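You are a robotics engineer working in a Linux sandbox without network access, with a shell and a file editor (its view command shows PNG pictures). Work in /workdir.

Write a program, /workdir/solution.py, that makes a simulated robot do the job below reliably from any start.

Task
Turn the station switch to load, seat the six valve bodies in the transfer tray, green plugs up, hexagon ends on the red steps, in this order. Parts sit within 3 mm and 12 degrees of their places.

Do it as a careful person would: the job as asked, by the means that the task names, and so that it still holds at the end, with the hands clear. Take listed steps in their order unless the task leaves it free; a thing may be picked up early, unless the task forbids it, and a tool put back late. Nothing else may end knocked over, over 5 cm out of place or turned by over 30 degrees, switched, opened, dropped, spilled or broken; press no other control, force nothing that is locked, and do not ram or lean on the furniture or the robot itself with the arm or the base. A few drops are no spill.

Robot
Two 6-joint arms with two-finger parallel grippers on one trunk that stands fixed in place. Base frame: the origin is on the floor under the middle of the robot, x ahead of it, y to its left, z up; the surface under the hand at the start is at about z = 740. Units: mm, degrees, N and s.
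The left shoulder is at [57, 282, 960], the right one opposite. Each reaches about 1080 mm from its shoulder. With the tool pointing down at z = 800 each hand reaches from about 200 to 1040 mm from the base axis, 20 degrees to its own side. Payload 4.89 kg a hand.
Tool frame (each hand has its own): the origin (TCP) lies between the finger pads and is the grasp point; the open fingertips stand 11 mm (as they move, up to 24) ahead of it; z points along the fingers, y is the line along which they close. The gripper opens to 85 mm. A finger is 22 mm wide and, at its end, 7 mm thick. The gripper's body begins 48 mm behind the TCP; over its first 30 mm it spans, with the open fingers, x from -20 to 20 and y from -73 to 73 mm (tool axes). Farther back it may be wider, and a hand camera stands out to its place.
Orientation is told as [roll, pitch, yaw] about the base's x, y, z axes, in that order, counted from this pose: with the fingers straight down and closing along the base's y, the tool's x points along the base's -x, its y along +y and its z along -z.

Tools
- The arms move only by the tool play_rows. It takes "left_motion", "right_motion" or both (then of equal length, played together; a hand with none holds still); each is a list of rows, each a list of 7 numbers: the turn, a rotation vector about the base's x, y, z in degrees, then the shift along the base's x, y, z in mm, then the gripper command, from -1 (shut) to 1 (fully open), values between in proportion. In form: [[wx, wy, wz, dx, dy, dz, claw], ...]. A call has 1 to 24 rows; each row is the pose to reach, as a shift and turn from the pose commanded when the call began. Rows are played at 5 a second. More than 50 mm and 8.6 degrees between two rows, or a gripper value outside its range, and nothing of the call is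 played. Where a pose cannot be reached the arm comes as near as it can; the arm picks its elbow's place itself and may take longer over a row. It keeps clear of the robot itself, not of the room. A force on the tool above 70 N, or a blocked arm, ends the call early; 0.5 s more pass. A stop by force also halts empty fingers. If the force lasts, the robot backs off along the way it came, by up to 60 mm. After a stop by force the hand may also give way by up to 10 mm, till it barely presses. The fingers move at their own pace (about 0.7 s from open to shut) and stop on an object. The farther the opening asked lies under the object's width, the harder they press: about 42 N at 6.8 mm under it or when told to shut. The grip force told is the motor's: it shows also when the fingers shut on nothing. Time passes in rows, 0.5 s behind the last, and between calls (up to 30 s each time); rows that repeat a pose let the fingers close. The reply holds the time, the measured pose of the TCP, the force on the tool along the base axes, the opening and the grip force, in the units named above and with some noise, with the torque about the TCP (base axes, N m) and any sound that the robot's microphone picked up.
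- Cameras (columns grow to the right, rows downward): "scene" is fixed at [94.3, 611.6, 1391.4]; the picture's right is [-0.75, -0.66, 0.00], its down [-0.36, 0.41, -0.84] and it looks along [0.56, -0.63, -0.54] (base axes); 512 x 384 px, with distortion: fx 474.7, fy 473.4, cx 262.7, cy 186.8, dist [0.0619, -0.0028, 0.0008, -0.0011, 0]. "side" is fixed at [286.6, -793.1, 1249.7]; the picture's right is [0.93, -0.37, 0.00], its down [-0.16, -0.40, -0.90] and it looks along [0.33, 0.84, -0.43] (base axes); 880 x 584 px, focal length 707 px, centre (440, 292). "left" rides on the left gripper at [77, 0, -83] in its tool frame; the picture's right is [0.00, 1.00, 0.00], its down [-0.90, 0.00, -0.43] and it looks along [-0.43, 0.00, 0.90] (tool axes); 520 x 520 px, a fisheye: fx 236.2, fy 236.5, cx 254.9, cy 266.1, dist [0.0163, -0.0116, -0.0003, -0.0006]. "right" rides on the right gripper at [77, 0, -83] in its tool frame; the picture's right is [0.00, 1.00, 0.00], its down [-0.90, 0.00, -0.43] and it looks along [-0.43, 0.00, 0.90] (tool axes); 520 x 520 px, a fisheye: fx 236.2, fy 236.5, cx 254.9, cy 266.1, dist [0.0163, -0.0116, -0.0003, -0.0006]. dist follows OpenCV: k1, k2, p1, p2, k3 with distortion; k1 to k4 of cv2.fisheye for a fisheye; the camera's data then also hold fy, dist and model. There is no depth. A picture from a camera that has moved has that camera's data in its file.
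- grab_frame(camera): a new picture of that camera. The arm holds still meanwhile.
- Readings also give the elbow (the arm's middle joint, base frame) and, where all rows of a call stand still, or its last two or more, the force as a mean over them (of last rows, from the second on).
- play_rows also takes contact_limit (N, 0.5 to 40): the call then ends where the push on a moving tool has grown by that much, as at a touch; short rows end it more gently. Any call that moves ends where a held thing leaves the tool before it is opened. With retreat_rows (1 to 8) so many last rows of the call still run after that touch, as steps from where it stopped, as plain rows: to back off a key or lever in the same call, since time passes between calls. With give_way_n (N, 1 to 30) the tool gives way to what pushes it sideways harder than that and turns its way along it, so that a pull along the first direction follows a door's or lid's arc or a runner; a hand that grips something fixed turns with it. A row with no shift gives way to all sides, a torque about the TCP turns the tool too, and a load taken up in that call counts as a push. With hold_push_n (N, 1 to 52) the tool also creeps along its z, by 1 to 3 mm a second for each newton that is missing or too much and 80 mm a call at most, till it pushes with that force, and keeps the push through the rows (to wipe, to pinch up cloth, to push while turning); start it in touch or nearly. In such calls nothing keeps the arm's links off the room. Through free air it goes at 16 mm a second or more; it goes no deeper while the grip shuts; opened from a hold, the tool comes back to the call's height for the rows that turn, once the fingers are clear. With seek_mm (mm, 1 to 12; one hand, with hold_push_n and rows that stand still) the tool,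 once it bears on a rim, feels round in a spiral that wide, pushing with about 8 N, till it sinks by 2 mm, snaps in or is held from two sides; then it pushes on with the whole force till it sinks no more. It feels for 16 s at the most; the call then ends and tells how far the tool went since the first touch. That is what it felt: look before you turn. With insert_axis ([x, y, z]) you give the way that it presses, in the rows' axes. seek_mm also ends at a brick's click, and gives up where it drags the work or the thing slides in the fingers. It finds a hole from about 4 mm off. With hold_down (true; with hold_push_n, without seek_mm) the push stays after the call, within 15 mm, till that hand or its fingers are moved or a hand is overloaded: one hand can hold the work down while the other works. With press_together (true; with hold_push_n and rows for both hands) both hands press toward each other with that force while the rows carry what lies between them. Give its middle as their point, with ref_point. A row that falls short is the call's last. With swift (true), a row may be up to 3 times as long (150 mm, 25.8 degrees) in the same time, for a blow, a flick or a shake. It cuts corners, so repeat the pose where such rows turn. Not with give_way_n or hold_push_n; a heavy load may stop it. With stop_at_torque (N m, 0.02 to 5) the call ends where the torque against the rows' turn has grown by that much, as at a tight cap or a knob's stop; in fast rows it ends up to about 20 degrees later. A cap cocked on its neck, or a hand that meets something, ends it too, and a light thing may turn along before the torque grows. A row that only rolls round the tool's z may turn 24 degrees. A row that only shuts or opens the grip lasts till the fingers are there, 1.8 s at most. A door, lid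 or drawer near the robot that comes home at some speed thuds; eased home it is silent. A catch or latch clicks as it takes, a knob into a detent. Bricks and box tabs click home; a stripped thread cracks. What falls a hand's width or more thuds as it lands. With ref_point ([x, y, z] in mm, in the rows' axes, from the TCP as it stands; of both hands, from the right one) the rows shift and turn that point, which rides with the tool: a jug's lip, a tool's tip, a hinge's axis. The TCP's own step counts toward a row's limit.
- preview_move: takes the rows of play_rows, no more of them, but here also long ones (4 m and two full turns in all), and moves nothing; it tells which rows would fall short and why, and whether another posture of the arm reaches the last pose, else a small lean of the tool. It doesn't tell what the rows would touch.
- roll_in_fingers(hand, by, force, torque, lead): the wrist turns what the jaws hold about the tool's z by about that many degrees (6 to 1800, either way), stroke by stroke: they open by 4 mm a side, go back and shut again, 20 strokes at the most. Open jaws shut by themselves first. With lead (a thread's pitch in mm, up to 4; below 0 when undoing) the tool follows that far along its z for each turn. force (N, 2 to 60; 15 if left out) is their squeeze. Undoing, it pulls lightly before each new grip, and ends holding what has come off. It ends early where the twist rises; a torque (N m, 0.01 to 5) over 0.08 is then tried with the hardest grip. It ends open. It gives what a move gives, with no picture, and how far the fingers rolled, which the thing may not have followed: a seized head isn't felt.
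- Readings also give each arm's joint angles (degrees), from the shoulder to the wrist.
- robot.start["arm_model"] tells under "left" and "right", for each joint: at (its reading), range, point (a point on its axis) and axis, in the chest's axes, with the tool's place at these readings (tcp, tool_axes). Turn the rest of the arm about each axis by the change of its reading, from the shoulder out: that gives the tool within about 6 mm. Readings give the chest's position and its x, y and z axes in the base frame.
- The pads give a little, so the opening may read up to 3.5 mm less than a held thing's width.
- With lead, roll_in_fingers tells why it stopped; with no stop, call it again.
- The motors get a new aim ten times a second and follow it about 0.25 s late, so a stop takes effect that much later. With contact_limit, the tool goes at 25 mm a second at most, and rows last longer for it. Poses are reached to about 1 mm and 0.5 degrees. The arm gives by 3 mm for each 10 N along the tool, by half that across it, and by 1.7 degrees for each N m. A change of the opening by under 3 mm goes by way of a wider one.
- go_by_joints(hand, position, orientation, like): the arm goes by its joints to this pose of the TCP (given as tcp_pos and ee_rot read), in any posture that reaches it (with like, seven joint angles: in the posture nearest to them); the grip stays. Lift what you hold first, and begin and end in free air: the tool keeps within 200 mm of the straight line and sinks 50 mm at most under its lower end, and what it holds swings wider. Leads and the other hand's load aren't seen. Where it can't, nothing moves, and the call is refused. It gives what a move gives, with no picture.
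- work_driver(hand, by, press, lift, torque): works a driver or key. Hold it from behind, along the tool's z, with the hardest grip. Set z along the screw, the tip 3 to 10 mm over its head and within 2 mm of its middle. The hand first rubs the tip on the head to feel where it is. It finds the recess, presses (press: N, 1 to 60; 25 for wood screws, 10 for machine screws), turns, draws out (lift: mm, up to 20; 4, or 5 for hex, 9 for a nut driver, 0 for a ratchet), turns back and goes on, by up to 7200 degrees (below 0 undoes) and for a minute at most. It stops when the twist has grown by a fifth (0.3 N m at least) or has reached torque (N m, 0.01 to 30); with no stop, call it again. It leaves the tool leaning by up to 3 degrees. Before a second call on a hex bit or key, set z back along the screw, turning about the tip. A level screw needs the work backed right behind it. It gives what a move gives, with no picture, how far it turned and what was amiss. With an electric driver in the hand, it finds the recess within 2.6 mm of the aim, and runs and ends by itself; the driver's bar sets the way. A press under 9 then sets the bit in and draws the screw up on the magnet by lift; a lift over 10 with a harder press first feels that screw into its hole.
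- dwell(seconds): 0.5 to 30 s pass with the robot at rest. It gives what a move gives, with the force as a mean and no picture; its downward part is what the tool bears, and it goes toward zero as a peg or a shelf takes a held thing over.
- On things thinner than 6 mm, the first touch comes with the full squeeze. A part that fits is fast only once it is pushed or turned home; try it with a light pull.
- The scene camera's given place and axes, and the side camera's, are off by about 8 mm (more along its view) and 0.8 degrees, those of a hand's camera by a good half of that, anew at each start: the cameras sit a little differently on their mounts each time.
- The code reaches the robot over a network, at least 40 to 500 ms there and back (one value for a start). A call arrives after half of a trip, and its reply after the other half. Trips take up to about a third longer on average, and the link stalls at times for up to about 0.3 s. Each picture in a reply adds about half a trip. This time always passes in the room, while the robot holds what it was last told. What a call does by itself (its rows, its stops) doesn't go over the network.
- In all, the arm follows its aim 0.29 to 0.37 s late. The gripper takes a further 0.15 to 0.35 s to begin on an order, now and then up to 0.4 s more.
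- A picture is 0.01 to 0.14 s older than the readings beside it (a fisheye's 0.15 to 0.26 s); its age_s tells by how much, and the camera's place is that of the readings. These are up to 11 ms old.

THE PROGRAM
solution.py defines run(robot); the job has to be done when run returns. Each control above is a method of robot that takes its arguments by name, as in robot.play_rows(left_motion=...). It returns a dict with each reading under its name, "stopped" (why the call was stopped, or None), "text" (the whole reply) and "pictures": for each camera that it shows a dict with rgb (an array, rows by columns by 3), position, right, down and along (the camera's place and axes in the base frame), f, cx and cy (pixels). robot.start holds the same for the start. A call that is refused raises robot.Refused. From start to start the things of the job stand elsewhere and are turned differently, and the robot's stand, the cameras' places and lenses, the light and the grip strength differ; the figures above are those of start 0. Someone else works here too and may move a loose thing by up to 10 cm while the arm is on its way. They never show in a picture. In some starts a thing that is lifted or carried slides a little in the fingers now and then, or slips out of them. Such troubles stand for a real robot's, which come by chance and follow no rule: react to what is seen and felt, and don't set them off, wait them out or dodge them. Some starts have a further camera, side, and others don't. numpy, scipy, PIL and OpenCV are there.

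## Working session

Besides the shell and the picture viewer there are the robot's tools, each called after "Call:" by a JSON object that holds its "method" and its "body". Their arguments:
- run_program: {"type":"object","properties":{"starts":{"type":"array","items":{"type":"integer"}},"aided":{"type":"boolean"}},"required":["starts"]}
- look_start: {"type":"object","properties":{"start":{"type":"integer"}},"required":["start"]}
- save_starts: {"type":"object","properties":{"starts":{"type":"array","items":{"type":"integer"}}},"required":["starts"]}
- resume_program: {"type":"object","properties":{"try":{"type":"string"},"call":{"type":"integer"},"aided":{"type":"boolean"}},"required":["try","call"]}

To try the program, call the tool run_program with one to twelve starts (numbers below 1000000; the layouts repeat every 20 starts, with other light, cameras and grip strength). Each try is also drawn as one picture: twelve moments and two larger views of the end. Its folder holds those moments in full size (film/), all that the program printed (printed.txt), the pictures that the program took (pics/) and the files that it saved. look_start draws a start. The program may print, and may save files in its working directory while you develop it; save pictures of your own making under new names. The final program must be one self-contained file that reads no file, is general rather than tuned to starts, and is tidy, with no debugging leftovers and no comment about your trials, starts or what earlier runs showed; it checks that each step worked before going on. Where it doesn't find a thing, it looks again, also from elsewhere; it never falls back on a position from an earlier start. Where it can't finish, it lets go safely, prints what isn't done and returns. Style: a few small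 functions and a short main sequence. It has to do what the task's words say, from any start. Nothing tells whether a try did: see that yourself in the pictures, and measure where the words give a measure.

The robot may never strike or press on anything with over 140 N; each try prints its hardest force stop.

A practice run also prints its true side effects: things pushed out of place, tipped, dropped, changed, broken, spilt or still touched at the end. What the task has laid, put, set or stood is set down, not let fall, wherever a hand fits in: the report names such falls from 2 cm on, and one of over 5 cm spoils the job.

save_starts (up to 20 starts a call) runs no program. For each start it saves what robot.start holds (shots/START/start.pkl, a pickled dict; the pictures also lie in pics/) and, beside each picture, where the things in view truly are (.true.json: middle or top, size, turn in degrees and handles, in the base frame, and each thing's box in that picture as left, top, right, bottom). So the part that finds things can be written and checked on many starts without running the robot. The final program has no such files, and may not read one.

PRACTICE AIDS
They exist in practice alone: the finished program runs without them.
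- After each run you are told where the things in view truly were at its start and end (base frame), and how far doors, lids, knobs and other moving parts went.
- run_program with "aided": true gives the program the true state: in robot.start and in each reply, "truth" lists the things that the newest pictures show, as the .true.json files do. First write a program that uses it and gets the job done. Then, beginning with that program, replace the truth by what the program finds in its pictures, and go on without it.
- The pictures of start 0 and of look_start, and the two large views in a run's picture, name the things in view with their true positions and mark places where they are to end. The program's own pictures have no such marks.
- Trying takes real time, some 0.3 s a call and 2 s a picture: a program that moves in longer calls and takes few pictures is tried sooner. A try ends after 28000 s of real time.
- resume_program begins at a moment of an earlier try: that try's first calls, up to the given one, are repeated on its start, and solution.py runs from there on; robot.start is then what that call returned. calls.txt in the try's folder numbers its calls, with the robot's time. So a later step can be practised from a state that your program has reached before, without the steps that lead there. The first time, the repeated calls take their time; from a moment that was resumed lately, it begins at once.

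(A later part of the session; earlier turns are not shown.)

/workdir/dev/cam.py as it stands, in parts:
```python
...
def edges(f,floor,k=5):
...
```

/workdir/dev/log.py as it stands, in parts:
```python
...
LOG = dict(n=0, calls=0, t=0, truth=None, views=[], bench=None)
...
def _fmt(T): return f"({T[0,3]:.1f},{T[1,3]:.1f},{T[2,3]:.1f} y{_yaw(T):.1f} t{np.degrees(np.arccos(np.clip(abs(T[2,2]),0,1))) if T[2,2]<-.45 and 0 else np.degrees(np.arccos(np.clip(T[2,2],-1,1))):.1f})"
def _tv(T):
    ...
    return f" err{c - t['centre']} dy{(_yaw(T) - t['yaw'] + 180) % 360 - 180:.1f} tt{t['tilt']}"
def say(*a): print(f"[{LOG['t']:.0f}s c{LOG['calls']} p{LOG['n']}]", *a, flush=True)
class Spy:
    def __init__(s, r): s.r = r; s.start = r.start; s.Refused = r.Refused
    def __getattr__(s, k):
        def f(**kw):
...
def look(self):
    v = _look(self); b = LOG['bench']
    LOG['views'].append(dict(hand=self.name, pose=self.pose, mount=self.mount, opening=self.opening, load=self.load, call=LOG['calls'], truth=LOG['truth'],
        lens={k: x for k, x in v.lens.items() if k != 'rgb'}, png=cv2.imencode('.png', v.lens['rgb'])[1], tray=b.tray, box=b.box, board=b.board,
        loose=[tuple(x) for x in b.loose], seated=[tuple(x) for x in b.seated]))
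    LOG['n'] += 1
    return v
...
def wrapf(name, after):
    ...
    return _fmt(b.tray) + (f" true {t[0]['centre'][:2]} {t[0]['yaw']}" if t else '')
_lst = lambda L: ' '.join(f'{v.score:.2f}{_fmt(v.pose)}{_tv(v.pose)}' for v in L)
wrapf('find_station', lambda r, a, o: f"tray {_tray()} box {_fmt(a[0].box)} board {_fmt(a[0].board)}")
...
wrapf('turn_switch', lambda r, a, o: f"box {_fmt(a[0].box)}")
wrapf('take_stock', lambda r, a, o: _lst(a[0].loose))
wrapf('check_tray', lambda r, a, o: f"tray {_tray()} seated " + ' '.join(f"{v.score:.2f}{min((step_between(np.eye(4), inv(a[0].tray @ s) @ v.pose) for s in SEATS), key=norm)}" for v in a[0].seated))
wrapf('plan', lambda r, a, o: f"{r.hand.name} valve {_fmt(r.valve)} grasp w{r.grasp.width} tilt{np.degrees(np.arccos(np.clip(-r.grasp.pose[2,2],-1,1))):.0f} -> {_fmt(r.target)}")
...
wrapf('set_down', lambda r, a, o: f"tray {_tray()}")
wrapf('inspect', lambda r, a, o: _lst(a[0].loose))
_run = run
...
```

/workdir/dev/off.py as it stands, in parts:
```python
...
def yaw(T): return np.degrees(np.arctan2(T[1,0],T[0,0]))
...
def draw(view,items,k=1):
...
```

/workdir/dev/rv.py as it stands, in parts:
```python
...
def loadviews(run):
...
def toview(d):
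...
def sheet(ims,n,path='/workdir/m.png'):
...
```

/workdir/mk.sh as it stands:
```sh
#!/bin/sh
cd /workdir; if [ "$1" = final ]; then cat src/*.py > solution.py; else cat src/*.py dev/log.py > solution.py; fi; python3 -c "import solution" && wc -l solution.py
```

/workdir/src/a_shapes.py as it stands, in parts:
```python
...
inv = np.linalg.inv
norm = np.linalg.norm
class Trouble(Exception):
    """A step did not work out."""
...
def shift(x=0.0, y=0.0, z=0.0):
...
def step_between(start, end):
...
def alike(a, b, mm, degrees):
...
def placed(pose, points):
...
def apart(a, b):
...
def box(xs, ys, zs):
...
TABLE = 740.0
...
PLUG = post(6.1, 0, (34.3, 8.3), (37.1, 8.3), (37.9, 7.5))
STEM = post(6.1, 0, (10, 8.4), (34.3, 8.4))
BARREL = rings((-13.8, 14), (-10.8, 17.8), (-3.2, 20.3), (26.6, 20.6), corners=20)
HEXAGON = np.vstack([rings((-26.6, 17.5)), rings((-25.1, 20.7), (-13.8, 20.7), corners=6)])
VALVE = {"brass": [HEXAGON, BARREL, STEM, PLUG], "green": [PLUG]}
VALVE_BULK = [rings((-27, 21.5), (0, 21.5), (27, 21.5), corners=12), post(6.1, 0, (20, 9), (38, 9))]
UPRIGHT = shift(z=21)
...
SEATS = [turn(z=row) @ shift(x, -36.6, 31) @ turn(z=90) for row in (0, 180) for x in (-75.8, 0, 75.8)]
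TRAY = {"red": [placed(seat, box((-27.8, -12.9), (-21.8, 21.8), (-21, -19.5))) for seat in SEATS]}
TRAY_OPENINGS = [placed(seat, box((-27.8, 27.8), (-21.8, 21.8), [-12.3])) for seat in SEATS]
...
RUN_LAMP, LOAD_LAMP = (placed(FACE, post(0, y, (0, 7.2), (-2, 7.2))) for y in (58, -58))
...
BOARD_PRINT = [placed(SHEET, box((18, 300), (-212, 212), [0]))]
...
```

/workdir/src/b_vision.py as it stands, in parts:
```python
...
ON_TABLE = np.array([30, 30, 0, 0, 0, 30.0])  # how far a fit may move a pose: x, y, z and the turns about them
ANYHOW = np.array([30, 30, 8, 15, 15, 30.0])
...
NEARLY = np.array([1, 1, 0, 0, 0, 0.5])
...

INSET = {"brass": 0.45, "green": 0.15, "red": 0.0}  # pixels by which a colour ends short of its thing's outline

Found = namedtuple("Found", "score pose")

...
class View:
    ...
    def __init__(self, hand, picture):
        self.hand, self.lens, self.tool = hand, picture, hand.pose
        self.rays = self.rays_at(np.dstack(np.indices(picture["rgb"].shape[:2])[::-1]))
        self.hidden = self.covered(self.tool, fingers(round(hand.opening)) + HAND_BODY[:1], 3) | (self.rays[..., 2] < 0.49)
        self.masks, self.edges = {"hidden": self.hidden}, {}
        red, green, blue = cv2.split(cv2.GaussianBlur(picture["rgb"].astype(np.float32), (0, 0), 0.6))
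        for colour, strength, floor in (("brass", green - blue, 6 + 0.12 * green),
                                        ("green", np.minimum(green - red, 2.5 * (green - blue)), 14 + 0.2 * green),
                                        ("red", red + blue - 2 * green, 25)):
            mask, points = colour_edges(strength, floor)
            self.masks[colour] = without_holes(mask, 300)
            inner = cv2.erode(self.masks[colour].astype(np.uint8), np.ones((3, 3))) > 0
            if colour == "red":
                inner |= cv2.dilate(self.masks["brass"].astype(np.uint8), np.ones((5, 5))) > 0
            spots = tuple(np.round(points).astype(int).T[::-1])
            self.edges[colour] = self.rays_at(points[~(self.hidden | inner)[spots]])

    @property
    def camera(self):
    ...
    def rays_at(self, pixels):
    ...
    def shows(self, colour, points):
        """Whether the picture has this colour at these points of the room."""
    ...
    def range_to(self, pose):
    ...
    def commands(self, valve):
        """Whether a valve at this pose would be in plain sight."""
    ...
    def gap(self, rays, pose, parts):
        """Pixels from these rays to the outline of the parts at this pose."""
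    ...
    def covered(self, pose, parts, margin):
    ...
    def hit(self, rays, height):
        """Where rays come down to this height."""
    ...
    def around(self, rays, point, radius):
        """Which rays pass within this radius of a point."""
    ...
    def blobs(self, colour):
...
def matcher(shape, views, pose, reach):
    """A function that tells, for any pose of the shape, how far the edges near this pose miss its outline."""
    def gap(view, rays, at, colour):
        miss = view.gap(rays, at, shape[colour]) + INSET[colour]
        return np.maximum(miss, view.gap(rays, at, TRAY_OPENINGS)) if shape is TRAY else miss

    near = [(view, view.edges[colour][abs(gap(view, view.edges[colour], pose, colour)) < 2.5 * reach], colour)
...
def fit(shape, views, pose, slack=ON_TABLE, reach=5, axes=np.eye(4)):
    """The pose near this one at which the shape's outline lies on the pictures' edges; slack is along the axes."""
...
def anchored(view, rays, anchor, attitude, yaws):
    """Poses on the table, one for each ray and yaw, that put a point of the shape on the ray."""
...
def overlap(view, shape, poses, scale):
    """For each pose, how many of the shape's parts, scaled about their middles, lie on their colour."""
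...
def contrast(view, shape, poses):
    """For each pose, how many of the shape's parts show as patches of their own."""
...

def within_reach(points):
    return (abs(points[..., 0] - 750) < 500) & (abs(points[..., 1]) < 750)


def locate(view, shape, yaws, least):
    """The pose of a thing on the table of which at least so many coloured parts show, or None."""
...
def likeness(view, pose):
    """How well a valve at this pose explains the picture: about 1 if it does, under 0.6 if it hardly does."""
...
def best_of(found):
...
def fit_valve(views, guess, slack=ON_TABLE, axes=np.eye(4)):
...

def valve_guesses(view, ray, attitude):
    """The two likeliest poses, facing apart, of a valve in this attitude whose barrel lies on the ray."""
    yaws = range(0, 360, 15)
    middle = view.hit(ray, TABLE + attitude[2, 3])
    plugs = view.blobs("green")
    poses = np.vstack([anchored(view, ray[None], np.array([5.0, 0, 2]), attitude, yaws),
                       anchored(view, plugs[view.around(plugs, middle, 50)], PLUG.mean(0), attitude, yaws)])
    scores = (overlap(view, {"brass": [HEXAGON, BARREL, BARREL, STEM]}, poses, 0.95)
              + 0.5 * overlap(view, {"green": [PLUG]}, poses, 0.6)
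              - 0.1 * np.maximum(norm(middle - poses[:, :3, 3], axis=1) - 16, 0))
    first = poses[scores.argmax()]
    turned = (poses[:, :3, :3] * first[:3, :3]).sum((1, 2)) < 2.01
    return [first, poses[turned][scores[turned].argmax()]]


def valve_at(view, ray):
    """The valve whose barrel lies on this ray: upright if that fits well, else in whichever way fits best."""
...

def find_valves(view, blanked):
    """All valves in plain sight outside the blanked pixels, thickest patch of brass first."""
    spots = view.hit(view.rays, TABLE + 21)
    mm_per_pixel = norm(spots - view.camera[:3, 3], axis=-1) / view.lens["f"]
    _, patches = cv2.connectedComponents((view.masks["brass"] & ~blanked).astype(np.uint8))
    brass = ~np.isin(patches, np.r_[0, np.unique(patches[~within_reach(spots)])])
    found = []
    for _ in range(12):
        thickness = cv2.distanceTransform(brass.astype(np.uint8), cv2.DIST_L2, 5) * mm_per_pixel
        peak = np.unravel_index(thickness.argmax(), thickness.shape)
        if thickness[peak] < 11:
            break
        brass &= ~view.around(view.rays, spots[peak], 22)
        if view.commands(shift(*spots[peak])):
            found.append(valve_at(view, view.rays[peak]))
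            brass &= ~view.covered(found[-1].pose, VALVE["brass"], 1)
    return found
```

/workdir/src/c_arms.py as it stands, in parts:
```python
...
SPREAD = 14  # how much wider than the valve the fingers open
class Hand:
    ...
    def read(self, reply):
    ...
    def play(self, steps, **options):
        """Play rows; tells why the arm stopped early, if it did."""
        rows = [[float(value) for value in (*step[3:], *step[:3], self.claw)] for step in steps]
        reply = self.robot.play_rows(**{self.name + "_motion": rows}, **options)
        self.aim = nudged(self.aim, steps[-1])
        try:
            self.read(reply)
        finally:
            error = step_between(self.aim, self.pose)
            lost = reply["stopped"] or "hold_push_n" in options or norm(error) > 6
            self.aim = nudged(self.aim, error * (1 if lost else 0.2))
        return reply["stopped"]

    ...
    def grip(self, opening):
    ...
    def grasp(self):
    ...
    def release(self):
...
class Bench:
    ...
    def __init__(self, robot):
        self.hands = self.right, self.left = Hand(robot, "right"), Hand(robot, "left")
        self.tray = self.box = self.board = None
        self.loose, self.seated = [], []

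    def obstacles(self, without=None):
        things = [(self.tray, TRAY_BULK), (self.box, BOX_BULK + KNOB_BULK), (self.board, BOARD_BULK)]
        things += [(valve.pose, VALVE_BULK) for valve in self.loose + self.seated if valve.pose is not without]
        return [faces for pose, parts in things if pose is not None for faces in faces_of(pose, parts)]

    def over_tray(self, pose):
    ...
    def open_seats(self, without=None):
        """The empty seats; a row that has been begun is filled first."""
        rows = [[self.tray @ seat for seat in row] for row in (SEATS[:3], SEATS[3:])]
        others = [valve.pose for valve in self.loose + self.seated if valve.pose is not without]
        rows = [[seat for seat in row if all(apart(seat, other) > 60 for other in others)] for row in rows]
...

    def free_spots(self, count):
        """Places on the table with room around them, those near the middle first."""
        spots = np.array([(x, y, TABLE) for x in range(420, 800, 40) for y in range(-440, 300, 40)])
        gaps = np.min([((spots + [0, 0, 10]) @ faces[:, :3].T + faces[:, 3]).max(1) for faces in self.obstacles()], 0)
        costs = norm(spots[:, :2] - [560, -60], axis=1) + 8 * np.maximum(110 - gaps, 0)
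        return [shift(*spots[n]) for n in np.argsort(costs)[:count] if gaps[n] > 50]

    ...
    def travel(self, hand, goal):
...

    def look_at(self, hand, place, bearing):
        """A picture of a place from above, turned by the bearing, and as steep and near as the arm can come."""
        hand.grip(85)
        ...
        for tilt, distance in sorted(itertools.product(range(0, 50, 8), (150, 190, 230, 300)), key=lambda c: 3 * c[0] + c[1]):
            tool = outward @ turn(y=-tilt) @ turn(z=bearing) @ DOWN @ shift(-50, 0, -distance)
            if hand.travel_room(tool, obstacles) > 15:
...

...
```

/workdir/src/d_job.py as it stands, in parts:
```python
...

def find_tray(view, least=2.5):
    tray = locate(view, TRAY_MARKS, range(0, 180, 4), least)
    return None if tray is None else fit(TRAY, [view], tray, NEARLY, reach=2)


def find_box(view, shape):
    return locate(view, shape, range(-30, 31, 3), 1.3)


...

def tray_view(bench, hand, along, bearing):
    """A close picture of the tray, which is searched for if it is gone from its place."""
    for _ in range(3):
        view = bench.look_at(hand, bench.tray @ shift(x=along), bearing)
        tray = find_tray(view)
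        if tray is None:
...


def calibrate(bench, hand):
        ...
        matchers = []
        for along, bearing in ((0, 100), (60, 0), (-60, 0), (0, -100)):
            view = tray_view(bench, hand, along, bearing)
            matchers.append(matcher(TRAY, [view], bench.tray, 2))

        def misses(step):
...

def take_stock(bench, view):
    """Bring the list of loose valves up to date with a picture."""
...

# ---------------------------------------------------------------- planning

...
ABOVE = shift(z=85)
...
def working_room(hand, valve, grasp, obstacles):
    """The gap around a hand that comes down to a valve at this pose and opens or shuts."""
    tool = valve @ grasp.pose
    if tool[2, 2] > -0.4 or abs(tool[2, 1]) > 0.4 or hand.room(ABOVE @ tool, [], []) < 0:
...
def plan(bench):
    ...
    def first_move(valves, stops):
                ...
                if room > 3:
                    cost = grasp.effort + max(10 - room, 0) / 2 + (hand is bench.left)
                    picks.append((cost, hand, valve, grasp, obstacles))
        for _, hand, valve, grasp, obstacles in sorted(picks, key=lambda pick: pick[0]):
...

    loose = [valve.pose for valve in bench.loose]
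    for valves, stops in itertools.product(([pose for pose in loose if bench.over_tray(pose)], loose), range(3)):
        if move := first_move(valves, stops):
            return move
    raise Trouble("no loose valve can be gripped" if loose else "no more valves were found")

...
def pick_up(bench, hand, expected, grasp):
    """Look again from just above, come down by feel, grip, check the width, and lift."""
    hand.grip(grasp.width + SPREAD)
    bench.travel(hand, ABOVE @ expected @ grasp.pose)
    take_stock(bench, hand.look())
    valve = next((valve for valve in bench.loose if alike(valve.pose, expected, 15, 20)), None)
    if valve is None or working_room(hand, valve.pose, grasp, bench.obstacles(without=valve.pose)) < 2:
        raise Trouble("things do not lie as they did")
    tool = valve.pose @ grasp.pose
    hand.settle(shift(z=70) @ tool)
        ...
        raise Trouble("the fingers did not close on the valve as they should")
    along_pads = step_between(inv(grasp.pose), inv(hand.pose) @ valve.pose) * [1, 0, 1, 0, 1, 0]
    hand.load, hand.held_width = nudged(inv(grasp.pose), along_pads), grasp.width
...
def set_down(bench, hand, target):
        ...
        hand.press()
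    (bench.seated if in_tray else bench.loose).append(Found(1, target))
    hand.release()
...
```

View /workdir/m.png

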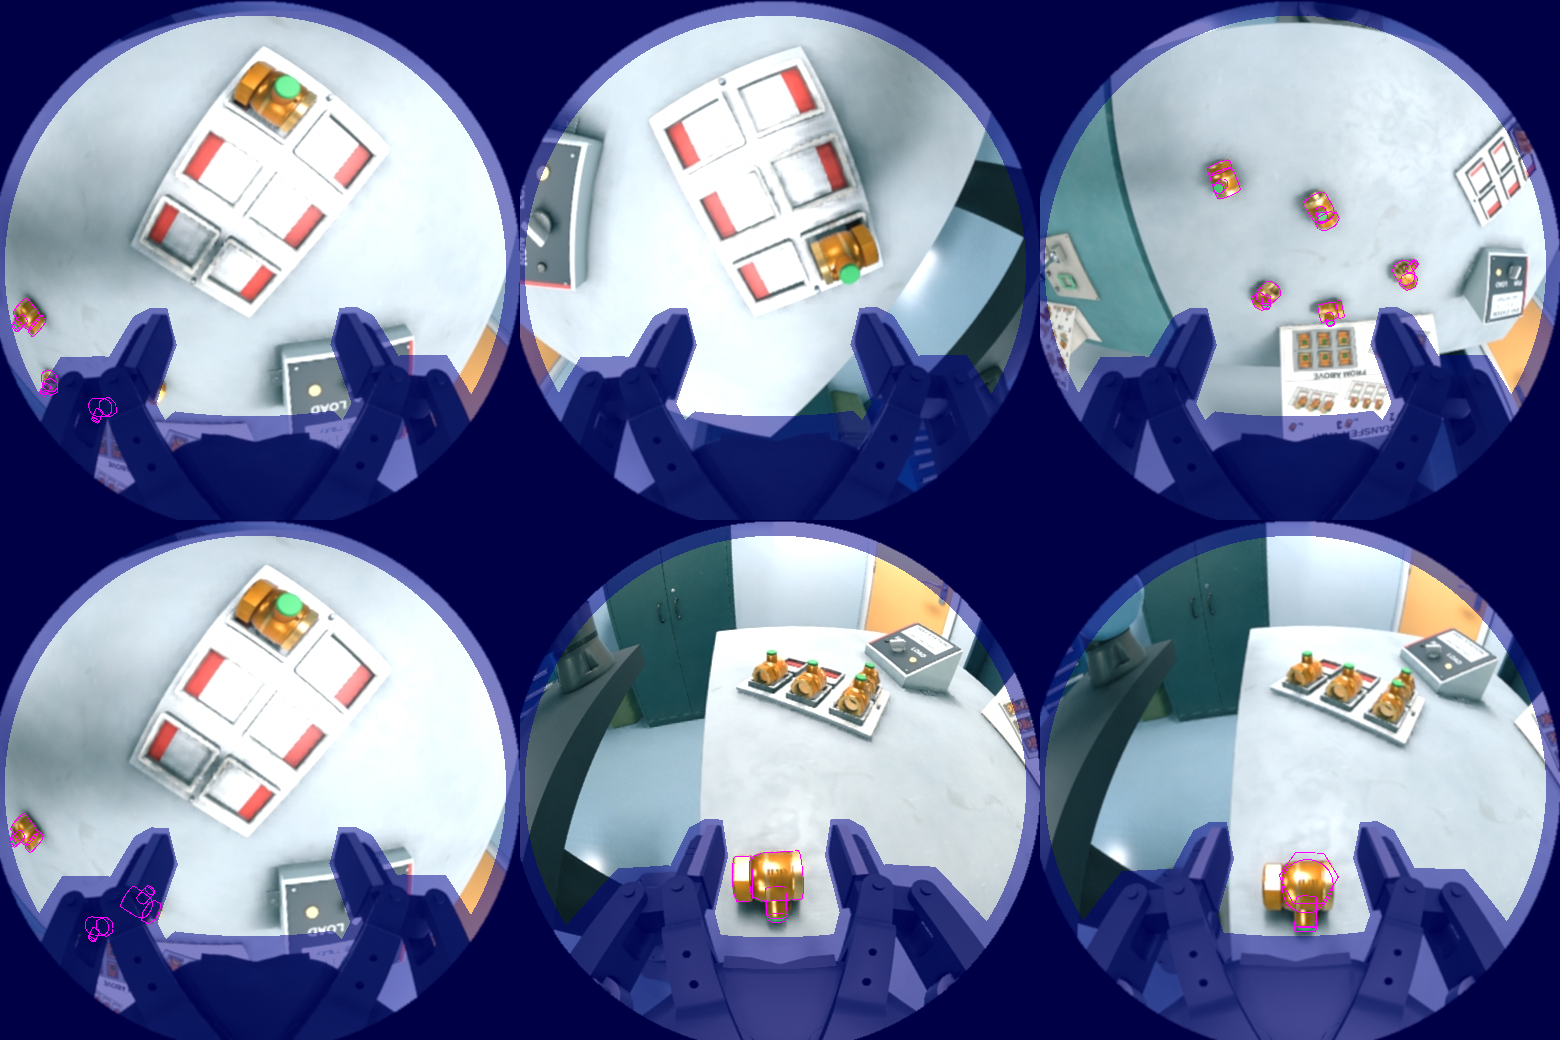

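```bash
cd /workdir && cp -r src dev/src_v1 && python3 - <<'E'
def edit(p, *pairs):
    s=open(p).read()
    for a,b in pairs:
        if isinstance(a,tuple):
            i=s.index(a[0]); j=s.index(a[1],i) if a[1] else len(s); s=s[:i]+b+s[j:]
        else:
            assert a in s,(p,a); s=s.replace(a,b)
    open(p,'w').write(s)
open('dev/edit.py','w').write('''def edit(p, *pairs):
    s=open(p).read()
    for a,b in pairs:
        if isinstance(a,tuple):
            i=s.index(a[0]); j=s.index(a[1],i) if a[1] else len(s); s=s[:i]+b+s[j:]
        else:
            assert a in s,(p,a); s=s.replace(a,b)
    open(p,'w').write(s)
''')
edit('src/a_shapes.py',
(('TRAY = {"red"','TRAY_BULK'),'''STEPS = {"step": [placed(seat, box((-27.8, -12.9), (-21.8, 21.8), (-21, -19.5))) for seat in SEATS]}
TRAY = {**STEPS, "green": [placed(seat, PLUG) for seat in SEATS]}
POCKET_MOUTHS = [placed(seat, box((-27.8, 27.8), (-21.8, 21.8), [-12.3])) for seat in SEATS]
'''))
edit('src/b_vision.py',
('''INSET = {"brass": 0.45, "green": 0.15, "red": 0.0}  #''','''INSET = {"brass": 0.35, "green": 0.15}  #'''),
('''            self.edges[colour] = self.rays_at(points[~(self.hidden | inner)[spots]])
''','''            self.edges[colour] = self.rays_at(points[~(self.hidden | inner)[spots]])
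        self.masks["step"], self.edges["step"] = self.masks["red"], self.edges["red"]
'''),
('''        miss = view.gap(rays, at, shape[colour]) + INSET[colour]
        return np.maximum(miss, view.gap(rays, at, TRAY_OPENINGS)) if shape is TRAY else miss
''','''        miss = view.gap(rays, at, shape[colour]) + INSET.get(colour, 0)
        return np.maximum(miss, view.gap(rays, at, POCKET_MOUTHS)) if colour == "step" else miss
'''),
('''def within_reach(points):''','''def refit(shape, views, pose, slack):
    """Like fit, with only those parts of the shape that show in all pictures."""
    showing = {colour: [part for part in parts if all(contrast(view, {colour: [part]}, pose[None]) > 0.3 for view in views)]
               for colour, parts in shape.items()}
    showing = {colour: parts for colour, parts in showing.items() if parts}
    return fit(showing, views, pose, slack, reach=2) if showing else pose


def within_reach(points):'''),
(('def valve_guesses','def find_valves'),'''def rough_likeness(views, poses):
    return sum(overlap(view, {"brass": [HEXAGON, BARREL, BARREL, STEM]}, poses, 0.95)
               + 0.5 * overlap(view, {"green": [PLUG]}, poses, 0.6) for view in views)


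def unlike(poses, scores, count, degrees):
    """The best few poses that are turned differently from each other."""
    chosen = []
    for pose in poses[np.argsort(-scores)]:
        if len(chosen) < count and not any(alike(pose, other, np.inf, degrees) for other in chosen):
            chosen.append(pose)
    return chosen


def upright_valve_at(view, ray):
    """The best fit of an upright valve on the table whose barrel lies on this ray."""
    yaws = range(0, 360, 15)
    middle = view.hit(ray, TABLE + 21)
    plugs = view.blobs("green")
    poses = np.vstack([anchored(view, ray[None], np.array([5.0, 0, 2]), UPRIGHT, yaws),
                       anchored(view, plugs[view.around(plugs, middle, 50)], PLUG.mean(0), UPRIGHT, yaws)])
    scores = rough_likeness([view], poses) - 0.1 * np.maximum(norm(middle - poses[:, :3, 3], axis=1) - 16, 0)
    return best_of(fit_valve([view], guess) for guess in unlike(poses, scores, 3, 55))


def any_valve_near(views, place, others):
    """The best fit of a valve that lies anyhow near this place, clear of the others: many guesses climb uphill."""
    def score(poses):
        middles = poses[:, :3, 3]
        astray = np.maximum(norm(middles[:, :2] - place[:2, 3], axis=1) - 35, 0) + np.maximum(TABLE + 21 - middles[:, 2], 0)
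        crowded = sum(np.maximum(40 - norm(middles - other[:3, 3], axis=1), 0) for other in others)
        return rough_likeness(views, poses) - 0.1 * (astray + crowded)

    def shaken(poses, mm, degrees):
        moved = poses.copy()
        moved[:, :3, :3] = Rotation.from_rotvec(chance.normal(0, degrees, (len(poses), 3)), True).as_matrix() @ poses[:, :3, :3]
        moved[:, :3, 3] += chance.normal(0, mm, (len(poses), 3))
        return moved

    chance = np.random.default_rng(0)
    poses = shaken(np.tile(shift(*place[:2, 3], TABLE + 30), (600, 1, 1)), 10, 180)
    scores = score(poses)
    for mm in np.geomspace(8, 0.7, 80):
        tried = shaken(poses, mm, 3 * mm)
        better = (marks := score(tried)) > scores
        poses[better], scores[better] = tried[better], marks[better]
    return best_of(fit_valve(views, guess, ANYHOW) for guess in unlike(poses, scores, 12, 30))


'''),
('''    """All valves in plain sight outside the blanked pixels, thickest patch of brass first."""''',
 '''    """An upright valve fitted to each thick patch of brass in plain sight, outside the blanked pixels."""'''),
('''found.append(valve_at(view, view.rays[peak]))
''','''valve = upright_valve_at(view, view.rays[peak])
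            found.append(valve if valve.score > CLEARLY else Found(0, shift(*spots[peak])))
'''),
('''            brass &= ~view.covered(found[-1].pose, VALVE["brass"], 1)''','''            brass &= ~view.covered(valve.pose, VALVE["brass"], 1)'''),
('''Found = namedtuple("Found", "score pose")''','''CLEARLY, PASSABLY = 0.74, 0.45  # how well a fitted valve explains its pictures

Found = namedtuple("Found", "score pose")'''),
)
edit('src/c_arms.py',
('''        self.loose, self.seated = [], []
''','''        self.seated, self.loose, self.unclear = [], [], []  # valves; of the unclear ones only the place is known
        self.misses = []  # poses of the tool at which picking up went wrong

    @property
    def valves(self):
        return self.seated + self.loose + self.unclear

    def enter(self, valve):
        in_place = any(alike(valve, self.tray @ seat, 2.6, 7) for seat in SEATS)
        (self.seated if in_place else self.loose).append(valve)
'''),
('''[(valve.pose, VALVE_BULK) for valve in self.loose + self.seated if valve.pose is not without]''','''[(valve, VALVE_BULK) for valve in self.valves if valve is not without]'''),
('''[valve.pose for valve in self.loose + self.seated if valve.pose is not without]''','''[valve for valve in self.valves if valve is not without]'''),
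('''range(420, 800, 40)''','''range(480, 840, 40)'''),
('''[560, -60]''','''[620, -60]'''),
('''def look_at(self, hand, place, bearing):
        """A picture of a place from above, turned by the bearing, and as steep and near as the arm can come."""''',
'''def look_at(self, hand, place, bearing=0, aside=0):
        """A picture of a place from above or from a little aside, as steep and near as the arm can come."""'''),
('''shift(-50, 0, -distance)''','''shift(-50, aside, -distance)'''),
)
edit('src/d_job.py',
(('def find_tray','def find_box'),'''def find_tray(view, least=2.5):
    tray = locate(view, TRAY, range(0, 180, 4), least)
    return None if tray is None else refit(STEPS, [view], tray, NEARLY)


'''),
('def tray_view(bench, hand, along, bearing):','def tray_view(bench, hand, bearing=0, aside=0):'),
('bench.look_at(hand, bench.tray @ shift(x=along), bearing)','bench.look_at(hand, bench.tray, bearing, aside)'),
('''        for along, bearing in ((0, 100), (60, 0), (-60, 0), (0, -100)):
            view = tray_view(bench, hand, along, bearing)
            matchers.append(matcher(TRAY, [view], bench.tray, 2))''','''        for bearing, aside in ((100, 0), (0, 70), (0, -70), (-100, 0)):
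            view = tray_view(bench, hand, bearing, aside)
            matchers.append(matcher(STEPS, [view], bench.tray, 2))'''),
(('def take_stock','# ---------------------------------------------------------------- planning'),'''def seen_again(view, valve):
    """The valve's pose as far as this picture tells more about it, or None if it no longer lies so."""
    if not view.commands(valve):
        return valve
    if view.range_to(valve) > 240:
        return valve if view.shows("brass", placed(valve, 0.5 * BARREL)).mean() > 0.5 else None
    score, pose = fit_valve([view], valve)
    return pose if score > CLEARLY or (score > PASSABLY and alike(pose, valve, 4, 6)) else None


def take_stock(bench, view):
    """Bring the lists of valves up to date with a picture."""
    bench.loose = [pose for valve in bench.loose if (pose := seen_again(view, valve)) is not None]
    bench.unclear = [place for place in bench.unclear if not view.commands(place)]
    blanked = view.covered(bench.board, BOARD_PRINT, 2) | view.covered(bench.box, [LOAD_LAMP], 6)
    for valve in bench.seated + bench.loose:
        blanked |= view.covered(valve, VALVE["brass"], 2)
    if view.hand.load is not None:
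        blanked |= view.covered(view.tool @ view.hand.load, VALVE["brass"], 25)
    for score, pose in find_valves(view, blanked):
        if all(apart(pose, other) > 25 for other in bench.valves):
            (bench.loose if score > CLEARLY and not bench.over_tray(pose) else bench.unclear).append(pose)


def inspect(bench, hand, place):
    """Look at an unclear valve from both sides and from above, to see how it lies."""
    views = [bench.look_at(hand, place, bearing, aside) for bearing, aside in ((0, 80), (70, 0), (0, -80))]
    bench.unclear = [other for other in bench.unclear if other is not place]
    score, pose = any_valve_near(views, place, bench.seated + bench.loose)
    if score > PASSABLY and all(norm(pose[:3, 3] - other[:3, 3]) > 30 for other in bench.seated + bench.loose):
        bench.enter(pose)


def check_tray(bench, hand):
    """See which valves sit properly in the tray."""
    views = [tray_view(bench, hand, 0, aside) for aside in (-70, 70)]
    bench.tray = refit(TRAY, views, bench.tray, ON_TABLE)
    bench.seated, bench.loose = [], [valve for valve in bench.loose if not bench.over_tray(valve)]
    for seat in (bench.tray @ seat for seat in SEATS):
        if all(view.shows("brass", placed(seat, 0.5 * BARREL)).mean() > 0.6 for view in views):
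            score, pose = fit_valve(views, seat, ANYHOW)
            if score > 0.62 and alike(pose, seat, 6, 15):
                bench.enter(pose)
    take_stock(bench, views[-1])


def survey(bench, hand):
    """Check the tray, then look over the table until it is known how each valve lies."""
    check_tray(bench, hand)
    overviews = bench.overviews(bench.right)
    while len(bench.seated) < len(SEATS):
        if bench.unclear:
            inspect(bench, bench.left if bench.unclear[0][1, 3] > 200 else bench.right, bench.unclear[0])
        elif len(bench.valves) < len(SEATS) and (view := next(overviews, None)):
            take_stock(bench, view)
        else:
            break


'''),
('''                    cost = grasp.effort + max(10 - room, 0) / 2 + (hand is bench.left)
''','''                    missed = sum(alike(valve @ grasp.pose, miss, 12, 12) for miss in bench.misses)
                    cost = grasp.effort + max(10 - room, 0) / 2 + (hand is bench.left) + 3 * missed
'''),
('''    loose = [valve.pose for valve in bench.loose]
    for valves, stops in itertools.product(([pose for pose in loose if bench.over_tray(pose)], loose), range(3)):''',
'''    for valves, stops in itertools.product((list(filter(bench.over_tray, bench.loose)), bench.loose), range(3)):'''),
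('if loose else','if bench.loose else'),
('''if alike(valve.pose, expected, 15, 20)), None)
    if valve is None or working_room(hand, valve.pose, grasp, bench.obstacles(without=valve.pose)) < 2:''','''if alike(valve, expected, 15, 20)), None)
    if valve is None or working_room(hand, valve, grasp, bench.obstacles(without=valve)) < 2:'''),
('tool = valve.pose @ grasp.pose','tool = valve @ grasp.pose'),
('inv(hand.pose) @ valve.pose) * [1','inv(hand.pose) @ valve) * [1'),
('''    hand.grip(grasp.width + SPREAD)
    bench.travel(hand, ABOVE @ expected @ grasp.pose)
''','''    bench.misses.append(expected @ grasp.pose)
    hand.grip(grasp.width + SPREAD)
    bench.travel(hand, ABOVE @ expected @ grasp.pose)
'''),
('(bench.seated if in_tray else bench.loose).append(Found(1, target))','bench.enter(target)'),
)
edit('dev/log.py',
('''def say(*a): print(f"[{LOG['t']:.0f}s c{LOG['calls']} p{LOG['n']}]", *a, flush=True)''',
'''_f = []
def say(*a):
    if not _f: _f.append(open('log.txt', 'w'))
    print(f"[{LOG['t']:.0f}s c{LOG['calls']} p{LOG['n']}]", *a, flush=True, file=_f[0])'''),
("loose=[tuple(x) for x in b.loose], seated=[tuple(x) for x in b.seated]","loose=list(b.loose), seated=list(b.seated), unclear=list(b.unclear)"),
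("_lst = lambda L: ' '.join(f'{v.score:.2f}{_fmt(v.pose)}{_tv(v.pose)}' for v in L)","_lst = lambda L: ' '.join(f'{_fmt(v)}{_tv(v)}' for v in L)"),
("wrapf('take_stock', lambda r, a, o: _lst(a[0].loose))","wrapf('take_stock', lambda r, a, o: f'seated {len(a[0].seated)} unclear {[p[:2,3].round().tolist() for p in a[0].unclear]} loose ' + _lst(a[0].loose))"),
('''f"{v.score:.2f}{min((step_between(np.eye(4), inv(a[0].tray @ s) @ v.pose) for s in SEATS), key=norm)}" for v in a[0].seated))''',
 '''f"{min((step_between(np.eye(4), inv(a[0].tray @ s) @ v) for s in SEATS), key=norm)}" for v in a[0].seated + list(filter(a[0].over_tray, a[0].loose))) + f" n{len(a[0].seated)}")'''),
("wrapf('inspect', lambda r, a, o: _lst(a[0].loose))","""def _any(r, a, o):
    LOG['views'][-1]['search'] = (a[1], a[2], tuple(r))
    return f"at {a[1][:2,3]} score {r.score:.2f} {_lst([r.pose])} each {[round(float(likeness(v, r.pose)), 2) for v in a[0]]}"
wrapf('any_valve_near', _any)"""),
)
E
cat > dev/drop.py <<'E'

# ---- practice only: open the fingers on the way, to exercise the recovery
import random
DROPS = dict(left=5, rng=random.Random())
_set_down = set_down
def set_down(bench, hand, target):
    r = DROPS['rng']
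    if DROPS['left'] and r.random() < .45:
        DROPS['left'] -= 1
        goal = ABOVE @ target @ inv(hand.load)
        part = r.choice([1, 1, .9, .8, .5, 0])
        if part:
            goal[:3, 3] = hand.pose[:3, 3] + part * (goal[:3, 3] - hand.pose[:3, 3]) + [r.gauss(0, 20), r.gauss(0, 20), 0]
            goal[2, 3] = max(goal[2, 3], (ABOVE @ target @ inv(hand.load))[2, 3])
            bench.travel(hand, goal)
        hand.release(); say('DROP at', hand.pose[:3, 3])
        raise Trouble('dropped on purpose')
    return _set_down(bench, hand, target)
E
./mk.sh && cat dev/drop.py >> solution.py && python3 -m pyflakes solution.py 2>/dev/null | head; cat > dev/t9.py <<'E'
exec(open('dev/rv.py').read())
D=loadviews('011_start2')
t=time.time()
for ns,pl in (((131,134),(424,-30)),):
    V=[toview(D[n]) for n in ns]
    f=any_valve_near(V,shift(*pl,761),[]); print(f.score,f.pose[:3,3],yaw(f.pose),np.degrees(np.arccos(f.pose[2,2])),time.time()-t)
v=toview(D[24]); print([(round(s,2),p[:2,3]) for s,p in find_valves(v,v.covered(D[24]['board'],BOARD_PRINT,2))],time.time()-t)
print(find_tray(toview(D[22]))[:2,3])
E
python3 dev/t9.py
```

```text
1104 solution.py
0.6125418654913488 [430.99 -28.59 759.54] -100.50128877551036 109.13086709563453 6.861067295074463
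[(0, array([808.82,  63.72])), (np.float64(0.83), array([918.89, -85.41])), (np.float64(0.86), array([ 870.74, -229.96])), (np.float64(0.8), array([ 619.09, -282.31])), (np.float64(0.81), array([ 678.67, -122.75]))] 8.506525993347168
[557.64 276.9 ]
```

Call:
{"method": "run_program", "body": {"starts": [2,4,5,6], "aided": true}}

```text
start 2: the program ran to its end; ended at 1373 s after 562 calls; force stops 0; side effects: none; picture: runs/012_start2/film.png
truly, at the start (base frame, mm): station switch middle [788.0, 385.0, 806.0], turned to -40.0 degrees (shut -40.0, open 40.0); transfer tray middle [623.0, 244.0, 751.0], turned 138.0 degrees; plugged valve body middle [780.0, -148.0, 769.0], turned -55.0 degrees; plugged valve body middle [703.0, 4.0, 769.0], turned -4.0 degrees; plugged valve body middle [680.0, -122.0, 769.0], turned -149.0 degrees; plugged valve body middle [620.0, -282.0, 769.0], turned 15.0 degrees; plugged valve body middle [874.0, -230.0, 769.0], turned 139.0 degrees; plugged valve body middle [922.0, -84.0, 769.0], turned -75.0 degrees
truly, at the end (base frame, mm): station switch middle [788.0, 385.0, 806.0], turned to 40.0 degrees (shut -40.0, open 40.0); transfer tray middle [623.0, 244.0, 751.0], turned 138.0 degrees; plugged valve body middle [705.0, 220.0, 779.0], turned -132.0 degrees; plugged valve body middle [648.0, 271.0, 779.0], turned -131.0 degrees; plugged valve body middle [542.0, 268.0, 779.0], turned 48.0 degrees; plugged valve body middle [580.0, 337.0, 776.0], turned -118.0 degrees; plugged valve body middle [655.0, 166.0, 779.0], turned 48.0 degrees; plugged valve body middle [599.0, 217.0, 779.0], turned 48.0 degrees
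truly, parts that move: station switch turns from -40 (shut) to 40 (open) degrees: -40 at the start, -40 to 40 on the way, 40 at the end
Looking again: dropped on purpose
Looking again: the valve slipped out of the fingers
Looking again: the valve slipped out of the fingers
Looking again: dropped on purpose
Looking again: the valve slipped out of the fingers
Looking again: the valve slipped out of the fingers
Not done: no loose valve can be gripped; 5 of 6 valves are seated.

start 4: the program ran to its end; ended at 1105 s after 513 calls; force stops 0; side effects: none; picture: runs/012_start4/film.png
truly, at the start (base frame, mm): station switch middle [738.0, 235.0, 806.0], turned to -40.0 degrees (shut -40.0, open 40.0); transfer tray middle [757.0, -14.0, 751.0], turned 147.0 degrees; plugged valve body middle [501.0, -412.0, 769.0], turned 68.0 degrees; plugged valve body middle [683.0, -331.0, 769.0], turned 175.0 degrees; plugged valve body middle [673.0, -247.0, 769.0], turned -46.0 degrees; plugged valve body middle [819.0, -207.0, 769.0], turned -81.0 degrees; plugged valve body middle [739.0, -446.0, 769.0], turned -111.0 degrees; plugged valve body middle [830.0, -283.0, 769.0], turned 174.0 degrees
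truly, at the end (base frame, mm): station switch middle [738.0, 235.0, 806.0], turned to 40.0 degrees (shut -40.0, open 40.0); transfer tray middle [757.0, -14.0, 751.0], turned 147.0 degrees; plugged valve body middle [737.0, -45.0, 779.0], turned 56.0 degrees; plugged valve body middle [801.0, -86.0, 779.0], turned 57.0 degrees; plugged valve body middle [715.0, 59.0, 779.0], turned -122.0 degrees; plugged valve body middle [778.0, 16.0, 779.0], turned -123.0 degrees; plugged valve body middle [841.0, -26.0, 779.0], turned -123.0 degrees; plugged valve body middle [674.0, -3.0, 779.0], turned 56.0 degrees
truly, parts that move: station switch turns from -40 (shut) to 40 (open) degrees: -40 at the start, -40 to 40 on the way, 40 at the end
Looking again: things do not lie as they did
Looking again: dropped on purpose
Looking again: dropped on purpose
Looking again: dropped on purpose
Looking again: dropped on purpose
Looking again: dropped on purpose
Trying again: the valve cannot be put where it was meant to go
Done: the switch is at LOAD and all six valves are seated.

start 5: the program ran to its end; ended at 969 s after 488 calls; force stops 0; side effects: none; picture: runs/012_start5/film.png
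truly, at the start (base frame, mm): station switch middle [738.0, 385.0, 806.0], turned to -40.0 degrees (shut -40.0, open 40.0); transfer tray middle [663.0, 143.0, 751.0], turned 135.0 degrees; plugged valve body middle [576.0, -74.0, 769.0], turned -35.0 degrees; plugged valve body middle [760.0, -229.0, 769.0], turned 16.0 degrees; plugged valve body middle [627.0, -236.0, 769.0], turned 132.0 degrees; plugged valve body middle [839.0, -359.0, 769.0], turned 49.0 degrees; plugged valve body middle [885.0, 6.0, 769.0], turned 81.0 degrees; plugged valve body middle [862.0, -118.0, 769.0], turned -45.0 degrees
truly, at the end (base frame, mm): station switch middle [738.0, 385.0, 806.0], turned to 40.0 degrees (shut -40.0, open 40.0); transfer tray middle [663.0, 143.0, 751.0], turned 135.0 degrees; plugged valve body middle [636.0, 118.0, 779.0], turned 45.0 degrees; plugged valve body middle [635.0, 223.0, 779.0], turned -134.0 degrees; plugged valve body middle [692.0, 64.0, 779.0], turned 45.0 degrees; plugged valve body middle [743.0, 115.0, 779.0], turned -134.0 degrees; plugged valve body middle [583.0, 171.0, 779.0], turned 46.0 degrees; plugged valve body middle [688.0, 169.0, 779.0], turned -134.0 degrees
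truly, parts that move: station switch turns from -40 (shut) to 40 (open) degrees: -40 at the start, -40 to 40 on the way, 40 at the end
Looking again: dropped on purpose
Looking again: dropped on purpose
Looking again: things do not lie as they did
Looking again: dropped on purpose
Looking again: dropped on purpose
Looking again: dropped on purpose
Looking again: the arm was held up
Looking again: the fingers did not close on the valve as they should
Done: the switch is at LOAD and all six valves are seated.

start 6: the program ran to its end; ended at 456 s after 238 calls; force stops 0; side effects: none; picture: runs/012_start6/film.png
truly, at the start (base frame, mm): station switch middle [738.0, 285.0, 806.0], turned to -40.0 degrees (shut -40.0, open 40.0); transfer tray middle [775.0, 66.0, 751.0], turned -12.0 degrees; plugged valve body middle [652.0, -199.0, 769.0], turned 159.0 degrees; plugged valve body middle [539.0, -394.0, 769.0], turned -166.0 degrees; plugged valve body middle [637.0, -324.0, 769.0], turned 120.0 degrees; plugged valve body middle [766.0, -239.0, 769.0], turned 15.0 degrees; plugged valve body middle [833.0, -146.0, 769.0], turned -85.0 degrees; plugged valve body middle [868.0, -261.0, 769.0], turned -77.0 degrees
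truly, at the end (base frame, mm): station switch middle [738.0, 285.0, 806.0], turned to 40.0 degrees (shut -40.0, open 40.0); transfer tray middle [775.0, 66.0, 751.0], turned -12.0 degrees; plugged valve body middle [688.0, -45.0, 769.0], turned 103.0 degrees; plugged valve body middle [645.0, -72.0, 758.0], turned 21.0 degrees; plugged valve body middle [708.0, 117.0, 779.0], turned -101.0 degrees; plugged valve body middle [856.0, 86.0, 779.0], turned -102.0 degrees; plugged valve body middle [693.0, 45.0, 779.0], turned 78.0 degrees; plugged valve body middle [783.0, 102.0, 779.0], turned -102.0 degrees
truly, parts that move: station switch turns from -40 (shut) to 40 (open) degrees: -40 at the start, -40 to 40 on the way, 40 at the end
Looking again: dropped on purpose
Looking again: dropped on purpose
Looking again: dropped on purpose
Not done: no loose valve can be gripped; 4 of 6 valves are seated.
```

```bash
cd /workdir; for s in 2 4 5 6; do echo "== $s"; grep -E "any_valve|TROUBLE|DROP|stopped" runs/012_start$s/log.txt | grep -v "on purpose" | sed 's/any_valve_near//; s/play_rows//; s/; the commanded pose[^[]*//; s/cpu.*//' | cut -c1-190 ; done
```

```text
== 2
[146s c68 p18]  at [922.2 -90.9] score 0.85 (922.7,-83.9,759.7 y-74.9 t1.0) err[ 0.8  0.2 -0.8] dy0.1 tt0 each [0.87, 0.83, 0.85] 
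[310s c138 p29] DROP at [613.7 310.6 869.5]
[340s c154 p34]  at [583.3 331.7] score 0.77 (587.3,332.9,777.2 y-118.4 t102.4) err[ 0.2  0.2 -0.6] dy-0.4 tt104 each [0.72, 0.82, 0.78] 
[376s c166 p35]       stopped in row 14 (right hand): the held thing left the tool['heard: thud'] [627.4, 90.1, 868.9] F [0.6, -0.4, -0.2] w 0.0 29.6
[412s c184 p40]  at [587.  333.4] score 0.79 (587.2,333.2,777.5 y-117.5 t103.1) err[ 0.2  0.5 -0.4] dy0.5 tt104 each [0.78, 0.85, 0.75] 
[446s c197 p44]  at [507.  52.] score 0.78 (511.8,56.1,760.6 y64.7 t173.1) err[ 6.9 -3.4 -5.8] dy-0.3 tt112 each [0.82, 0.85, 0.67] 
[483s c208 p45]       stopped in row 21 (right hand): the held thing left the tool['heard: thud'] [615.1, 139.1, 863.5] F [-0.4, 0.1, -0.6] w 0.0 30.9
[483s c208 p45] set_down TROUBLE the valve slipped out of the fingers
[520s c226 p50]  at [587.3 332.1] score 0.78 (587.3,333.1,777.3 y-117.2 t102.3) err[ 0.2  0.5 -0.5] dy0.8 tt104 each [0.71, 0.84, 0.8] 
[616s c268 p59]  at [587.1 332.3] score 0.79 (587.4,333.1,777.3 y-118.3 t102.6) err[ 0.3  0.4 -0.6] dy-0.3 tt104 each [0.73, 0.83, 0.81] 
[707s c307 p67]  at [586.9 332.9] score 0.81 (587.4,332.9,777.6 y-117.9 t103.3) err[ 0.4  0.3 -0.3] dy0.1 tt104 each [0.77, 0.86, 0.8] 
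[802s c348 p75]  at [586.1 332.9] score 0.80 (587.4,332.9,777.2 y-118.4 t103.6) err[ 0.4  0.3 -0.8] dy-0.4 tt104 each [0.75, 0.82, 0.82] 
[842s c361 p76] DROP at [562.7 -36.  860.8]
[878s c379 p81]  at [586.5 332.9] score 0.81 (587.1,333.0,777.9 y-118.3 t104.4) err[ 0.1  0.3 -0.3] dy-0.3 tt104 each [0.79, 0.82, 0.81] 
[913s c392 p85]  at [555.8  -2.5] score 0.84 (557.2,-0.2,760.2 y-178.2 t110.7) err[-0.1 -0.2 -0.8] dy-0.2 tt112 each [0.82, 0.83, 0.87] 
[957s c406 p87]       stopped in row 2 (right hand): the held thing left the tool[720.0, -68.7, 854.1] F [-0.1, 0.5, -0.8] w 0.0 33.1
[957s c406 p87] set_down TROUBLE the valve slipped out of the fingers
[999s c425 p92]  at [586.7 331.9] score 0.79 (587.2,332.9,777.6 y-117.7 t103.1) err[ 0.2  0.3 -0.4] dy0.3 tt104 each [0.76, 0.83, 0.79] 
[1035s c438 p96]  at [879.3 -64.5] score 0.68 (868.8,-70.0,766.3 y137.3 t90.2) err[ 0.8  0.2 -0.7] dy-42.7 tt90 each [0.87, 0.71, 0.45] 
[1074s c449 p97]       stopped in row 4 (left hand): the held thing left the tool[856.5, -78.8, 867.7] F [-0.4, 0.1, -0.5] w 0.0 32.2
[1074s c449 p97] pick_up TROUBLE the valve slipped out of the fingers
[1108s c466 p102]  at [582.3 330.7] score 0.65 (587.9,334.0,775.9 y-113.1 t94.9) err[ 0.3  0.9 -0.8] dy4.9 tt104 each [0.63, 0.66, 0.68] 
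[1144s c479 p106]  at [ 942. -108.] score 0.87 (940.5,-104.8,759.7 y-25.0 t60.1) err[ 0.3 -0.4 -1. ] dy-0.0 tt60 each [0.87, 0.87, 0.88] 
[1242s c518 p114]  at [586.8 332.3] score 0.80 (587.2,333.0,777.4 y-118.5 t103.3) err[ 0.2  0.3 -0.5] dy-0.5 tt104 each [0.76, 0.84, 0.8] 
[1358s c561 p122]  at [586.9 333. ] score 0.79 (587.2,332.9,777.2 y-118.7 t103.8) err[ 0.2  0.2 -0.8] dy-0.7 tt104 each [0.77, 0.82, 0.79] 
[1358s c561 p122] plan TROUBLE no loose valve can be gripped
== 4
[133s c65 p17]  at [ 504.6 -400. ] score 0.84 (500.4,-411.8,759.9 y68.3 t0.1) err[-0.6  0.2 -0.6] dy0.3 tt0 each [0.78, 0.87, 0.86] 
[263s c123 p28] pick_up TROUBLE things do not lie as they did
[302s c141 p31] DROP at [675.6 -13.6 870.4]
[332s c158 p36]  at [674.2  -8.2] score 0.83 (677.1,-3.6,771.2 y-123.4 t6.5) err[-0.4  0.2 -0.4] dy0.6 tt6 each [0.83, 0.82, 0.83] 
[421s c198 p42] DROP at [700.8 -65.4 870.1]
[456s c217 p48]  at [ 663.5 -157.2] score 0.86 (659.2,-146.3,770.4 y-103.1 t142.7) err[ 0.  -0.4 -0.4] dy-0.1 tt143 each [0.86, 0.87, 0.85] 
[485s c228 p49] DROP at [687.3   6.4 871.4]
[511s c244 p54]  at [676.8  -8.4] score 0.80 (677.7,-6.1,776.4 y46.6 t13.6) err[ 0.3  0.4 -0.3] dy0.6 tt13 each [0.75, 0.88, 0.78] 
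[537s c255 p55] DROP at [667.1  51.2 871.2]
[569s c274 p61]  at [501.8  28.3] score 0.87 (514.8,21.4,760.0 y134.7 t59.5) err[-0.  -0.5 -0.6] dy-0.3 tt60 each [0.89, 0.86, 0.86] 
[601s c285 p62] DROP at [ 759.9 -150.7  871.5]
[638s c305 p68]  at [ 741.6 -204.5] score 0.62 (731.7,-201.4,766.3 y26.9 t89.4) err[ 0.3  0.3 -0.6] dy147.9 tt90 each [0.84, 0.6, 0.42] 
[675s c318 p70] set_down TROUBLE the valve cannot be put where it was meant to go
[740s c348 p77]  at [316.  122.2] score -0.50 (322.4,127.4,778.4 y53.4 t154.1) err[-200.    97.7    5.8] dy-81.6 tt60 each [-0.52, -0.49, -0.49] 
== 5
[129s c68 p18]  at [581.2 -76.5] score 0.88 (575.8,-73.9,760.1 y-34.5 t0.3) err[-0.2  0.2 -0.4] dy0.5 tt0 each [0.86, 0.88, 0.89] 
[326s c165 p34] DROP at [613.8 143.2 870.3]
[349s c181 p39]  at [606.6 135.7] score 0.84 (604.4,138.6,780.0 y43.9 t0.5) err[ 0.4  0.7 -0.5] dy-0.1 tt1 each [0.84, 0.85, 0.83] 
[374s c192 p40] DROP at [590.1 209.  871.5]
[404s c209 p45]  at [491.5 240.7] score 0.86 (491.0,235.9,761.0 y70.1 t168.3) err[ 5.5 -1.3 -5.4] dy-0.9 tt112 each [0.87, 0.86, 0.84] 
[424s c214 p46] pick_up TROUBLE things do not lie as they did
[459s c232 p49] DROP at [570.9 114.2 870.9]
[482s c248 p54]  at [494.8 153.9] score 0.81 (493.9,146.4,761.1 y81.5 t110.1) err[0.  0.6 0.2] dy0.5 tt112 each [0.79, 0.83, 0.81] 
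[509s c259 p55] DROP at [576.9 145.6 871.5]
[532s c275 p60]  at [580.  156.5] score 0.83 (581.7,157.7,776.3 y62.4 t12.7) err[-0.1  0.  -0.4] dy0.4 tt13 each [0.81, 0.86, 0.81] 
[558s c286 p61] DROP at [596.8 189.9 873.9]
[582s c302 p66]  at [587.2 180.3] score 0.84 (586.0,178.2,776.5 y48.9 t19.3) err[ 0.1  0.2 -0.4] dy-0.1 tt19 each [0.78, 0.89, 0.85] 
[759s c393 p82] pick_up TROUBLE the arm was held up
[789s c409 p85] pick_up TROUBLE the fingers did not close on the valve as they should
[824s c427 p90]  at [491.6 241. ] score 0.84 (491.0,236.0,760.9 y70.5 t110.4) err[-0.5  0.6 -0. ] dy-0.5 tt112 each [0.84, 0.86, 0.82] 
== 6
[132s c68 p15] DROP at [732.6  15.3 868.9]
[162s c87 p21]  at [654.9 -77.2] score 0.84 (652.3,-78.8,761.1 y19.8 t176.4) err[ 2.  -7.3 -5.3] dy-0.2 tt112 each [0.85, 0.81, 0.85] 
[188s c97 p22] DROP at [ 833.5 -154.7  860.4]
[234s c120 p26] DROP at [763.1  36.8 871.3]
[448s c237 p48] plan TROUBLE no loose valve can be gripped
```

```bash
cd /workdir && cat > dev/t8.py <<'E'
exec(open('dev/rv.py').read())
import sys
ims=[]
for a in sys.argv[1:]:
    run,ns=a.split(':'); D=loadviews(run)
    for n in map(int,ns.split(',')):
        n%=len(D); d=D[n]; v=toview(d); nx=D[min(n+1,len(D)-1)]
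        P=list(nx['loose'])+[e['search'][2][1] for e in D[n:n+3] if 'search' in e]
        ims.append(draw(v,[(p,VALVE['brass'],(255,0,255)) for p in P])[:400])
sheet(ims,3)
E
python3 dev/t8.py 012_start2:-3,-2,-1 012_start6:-3,-2,-1
```

```text
(no output)
```

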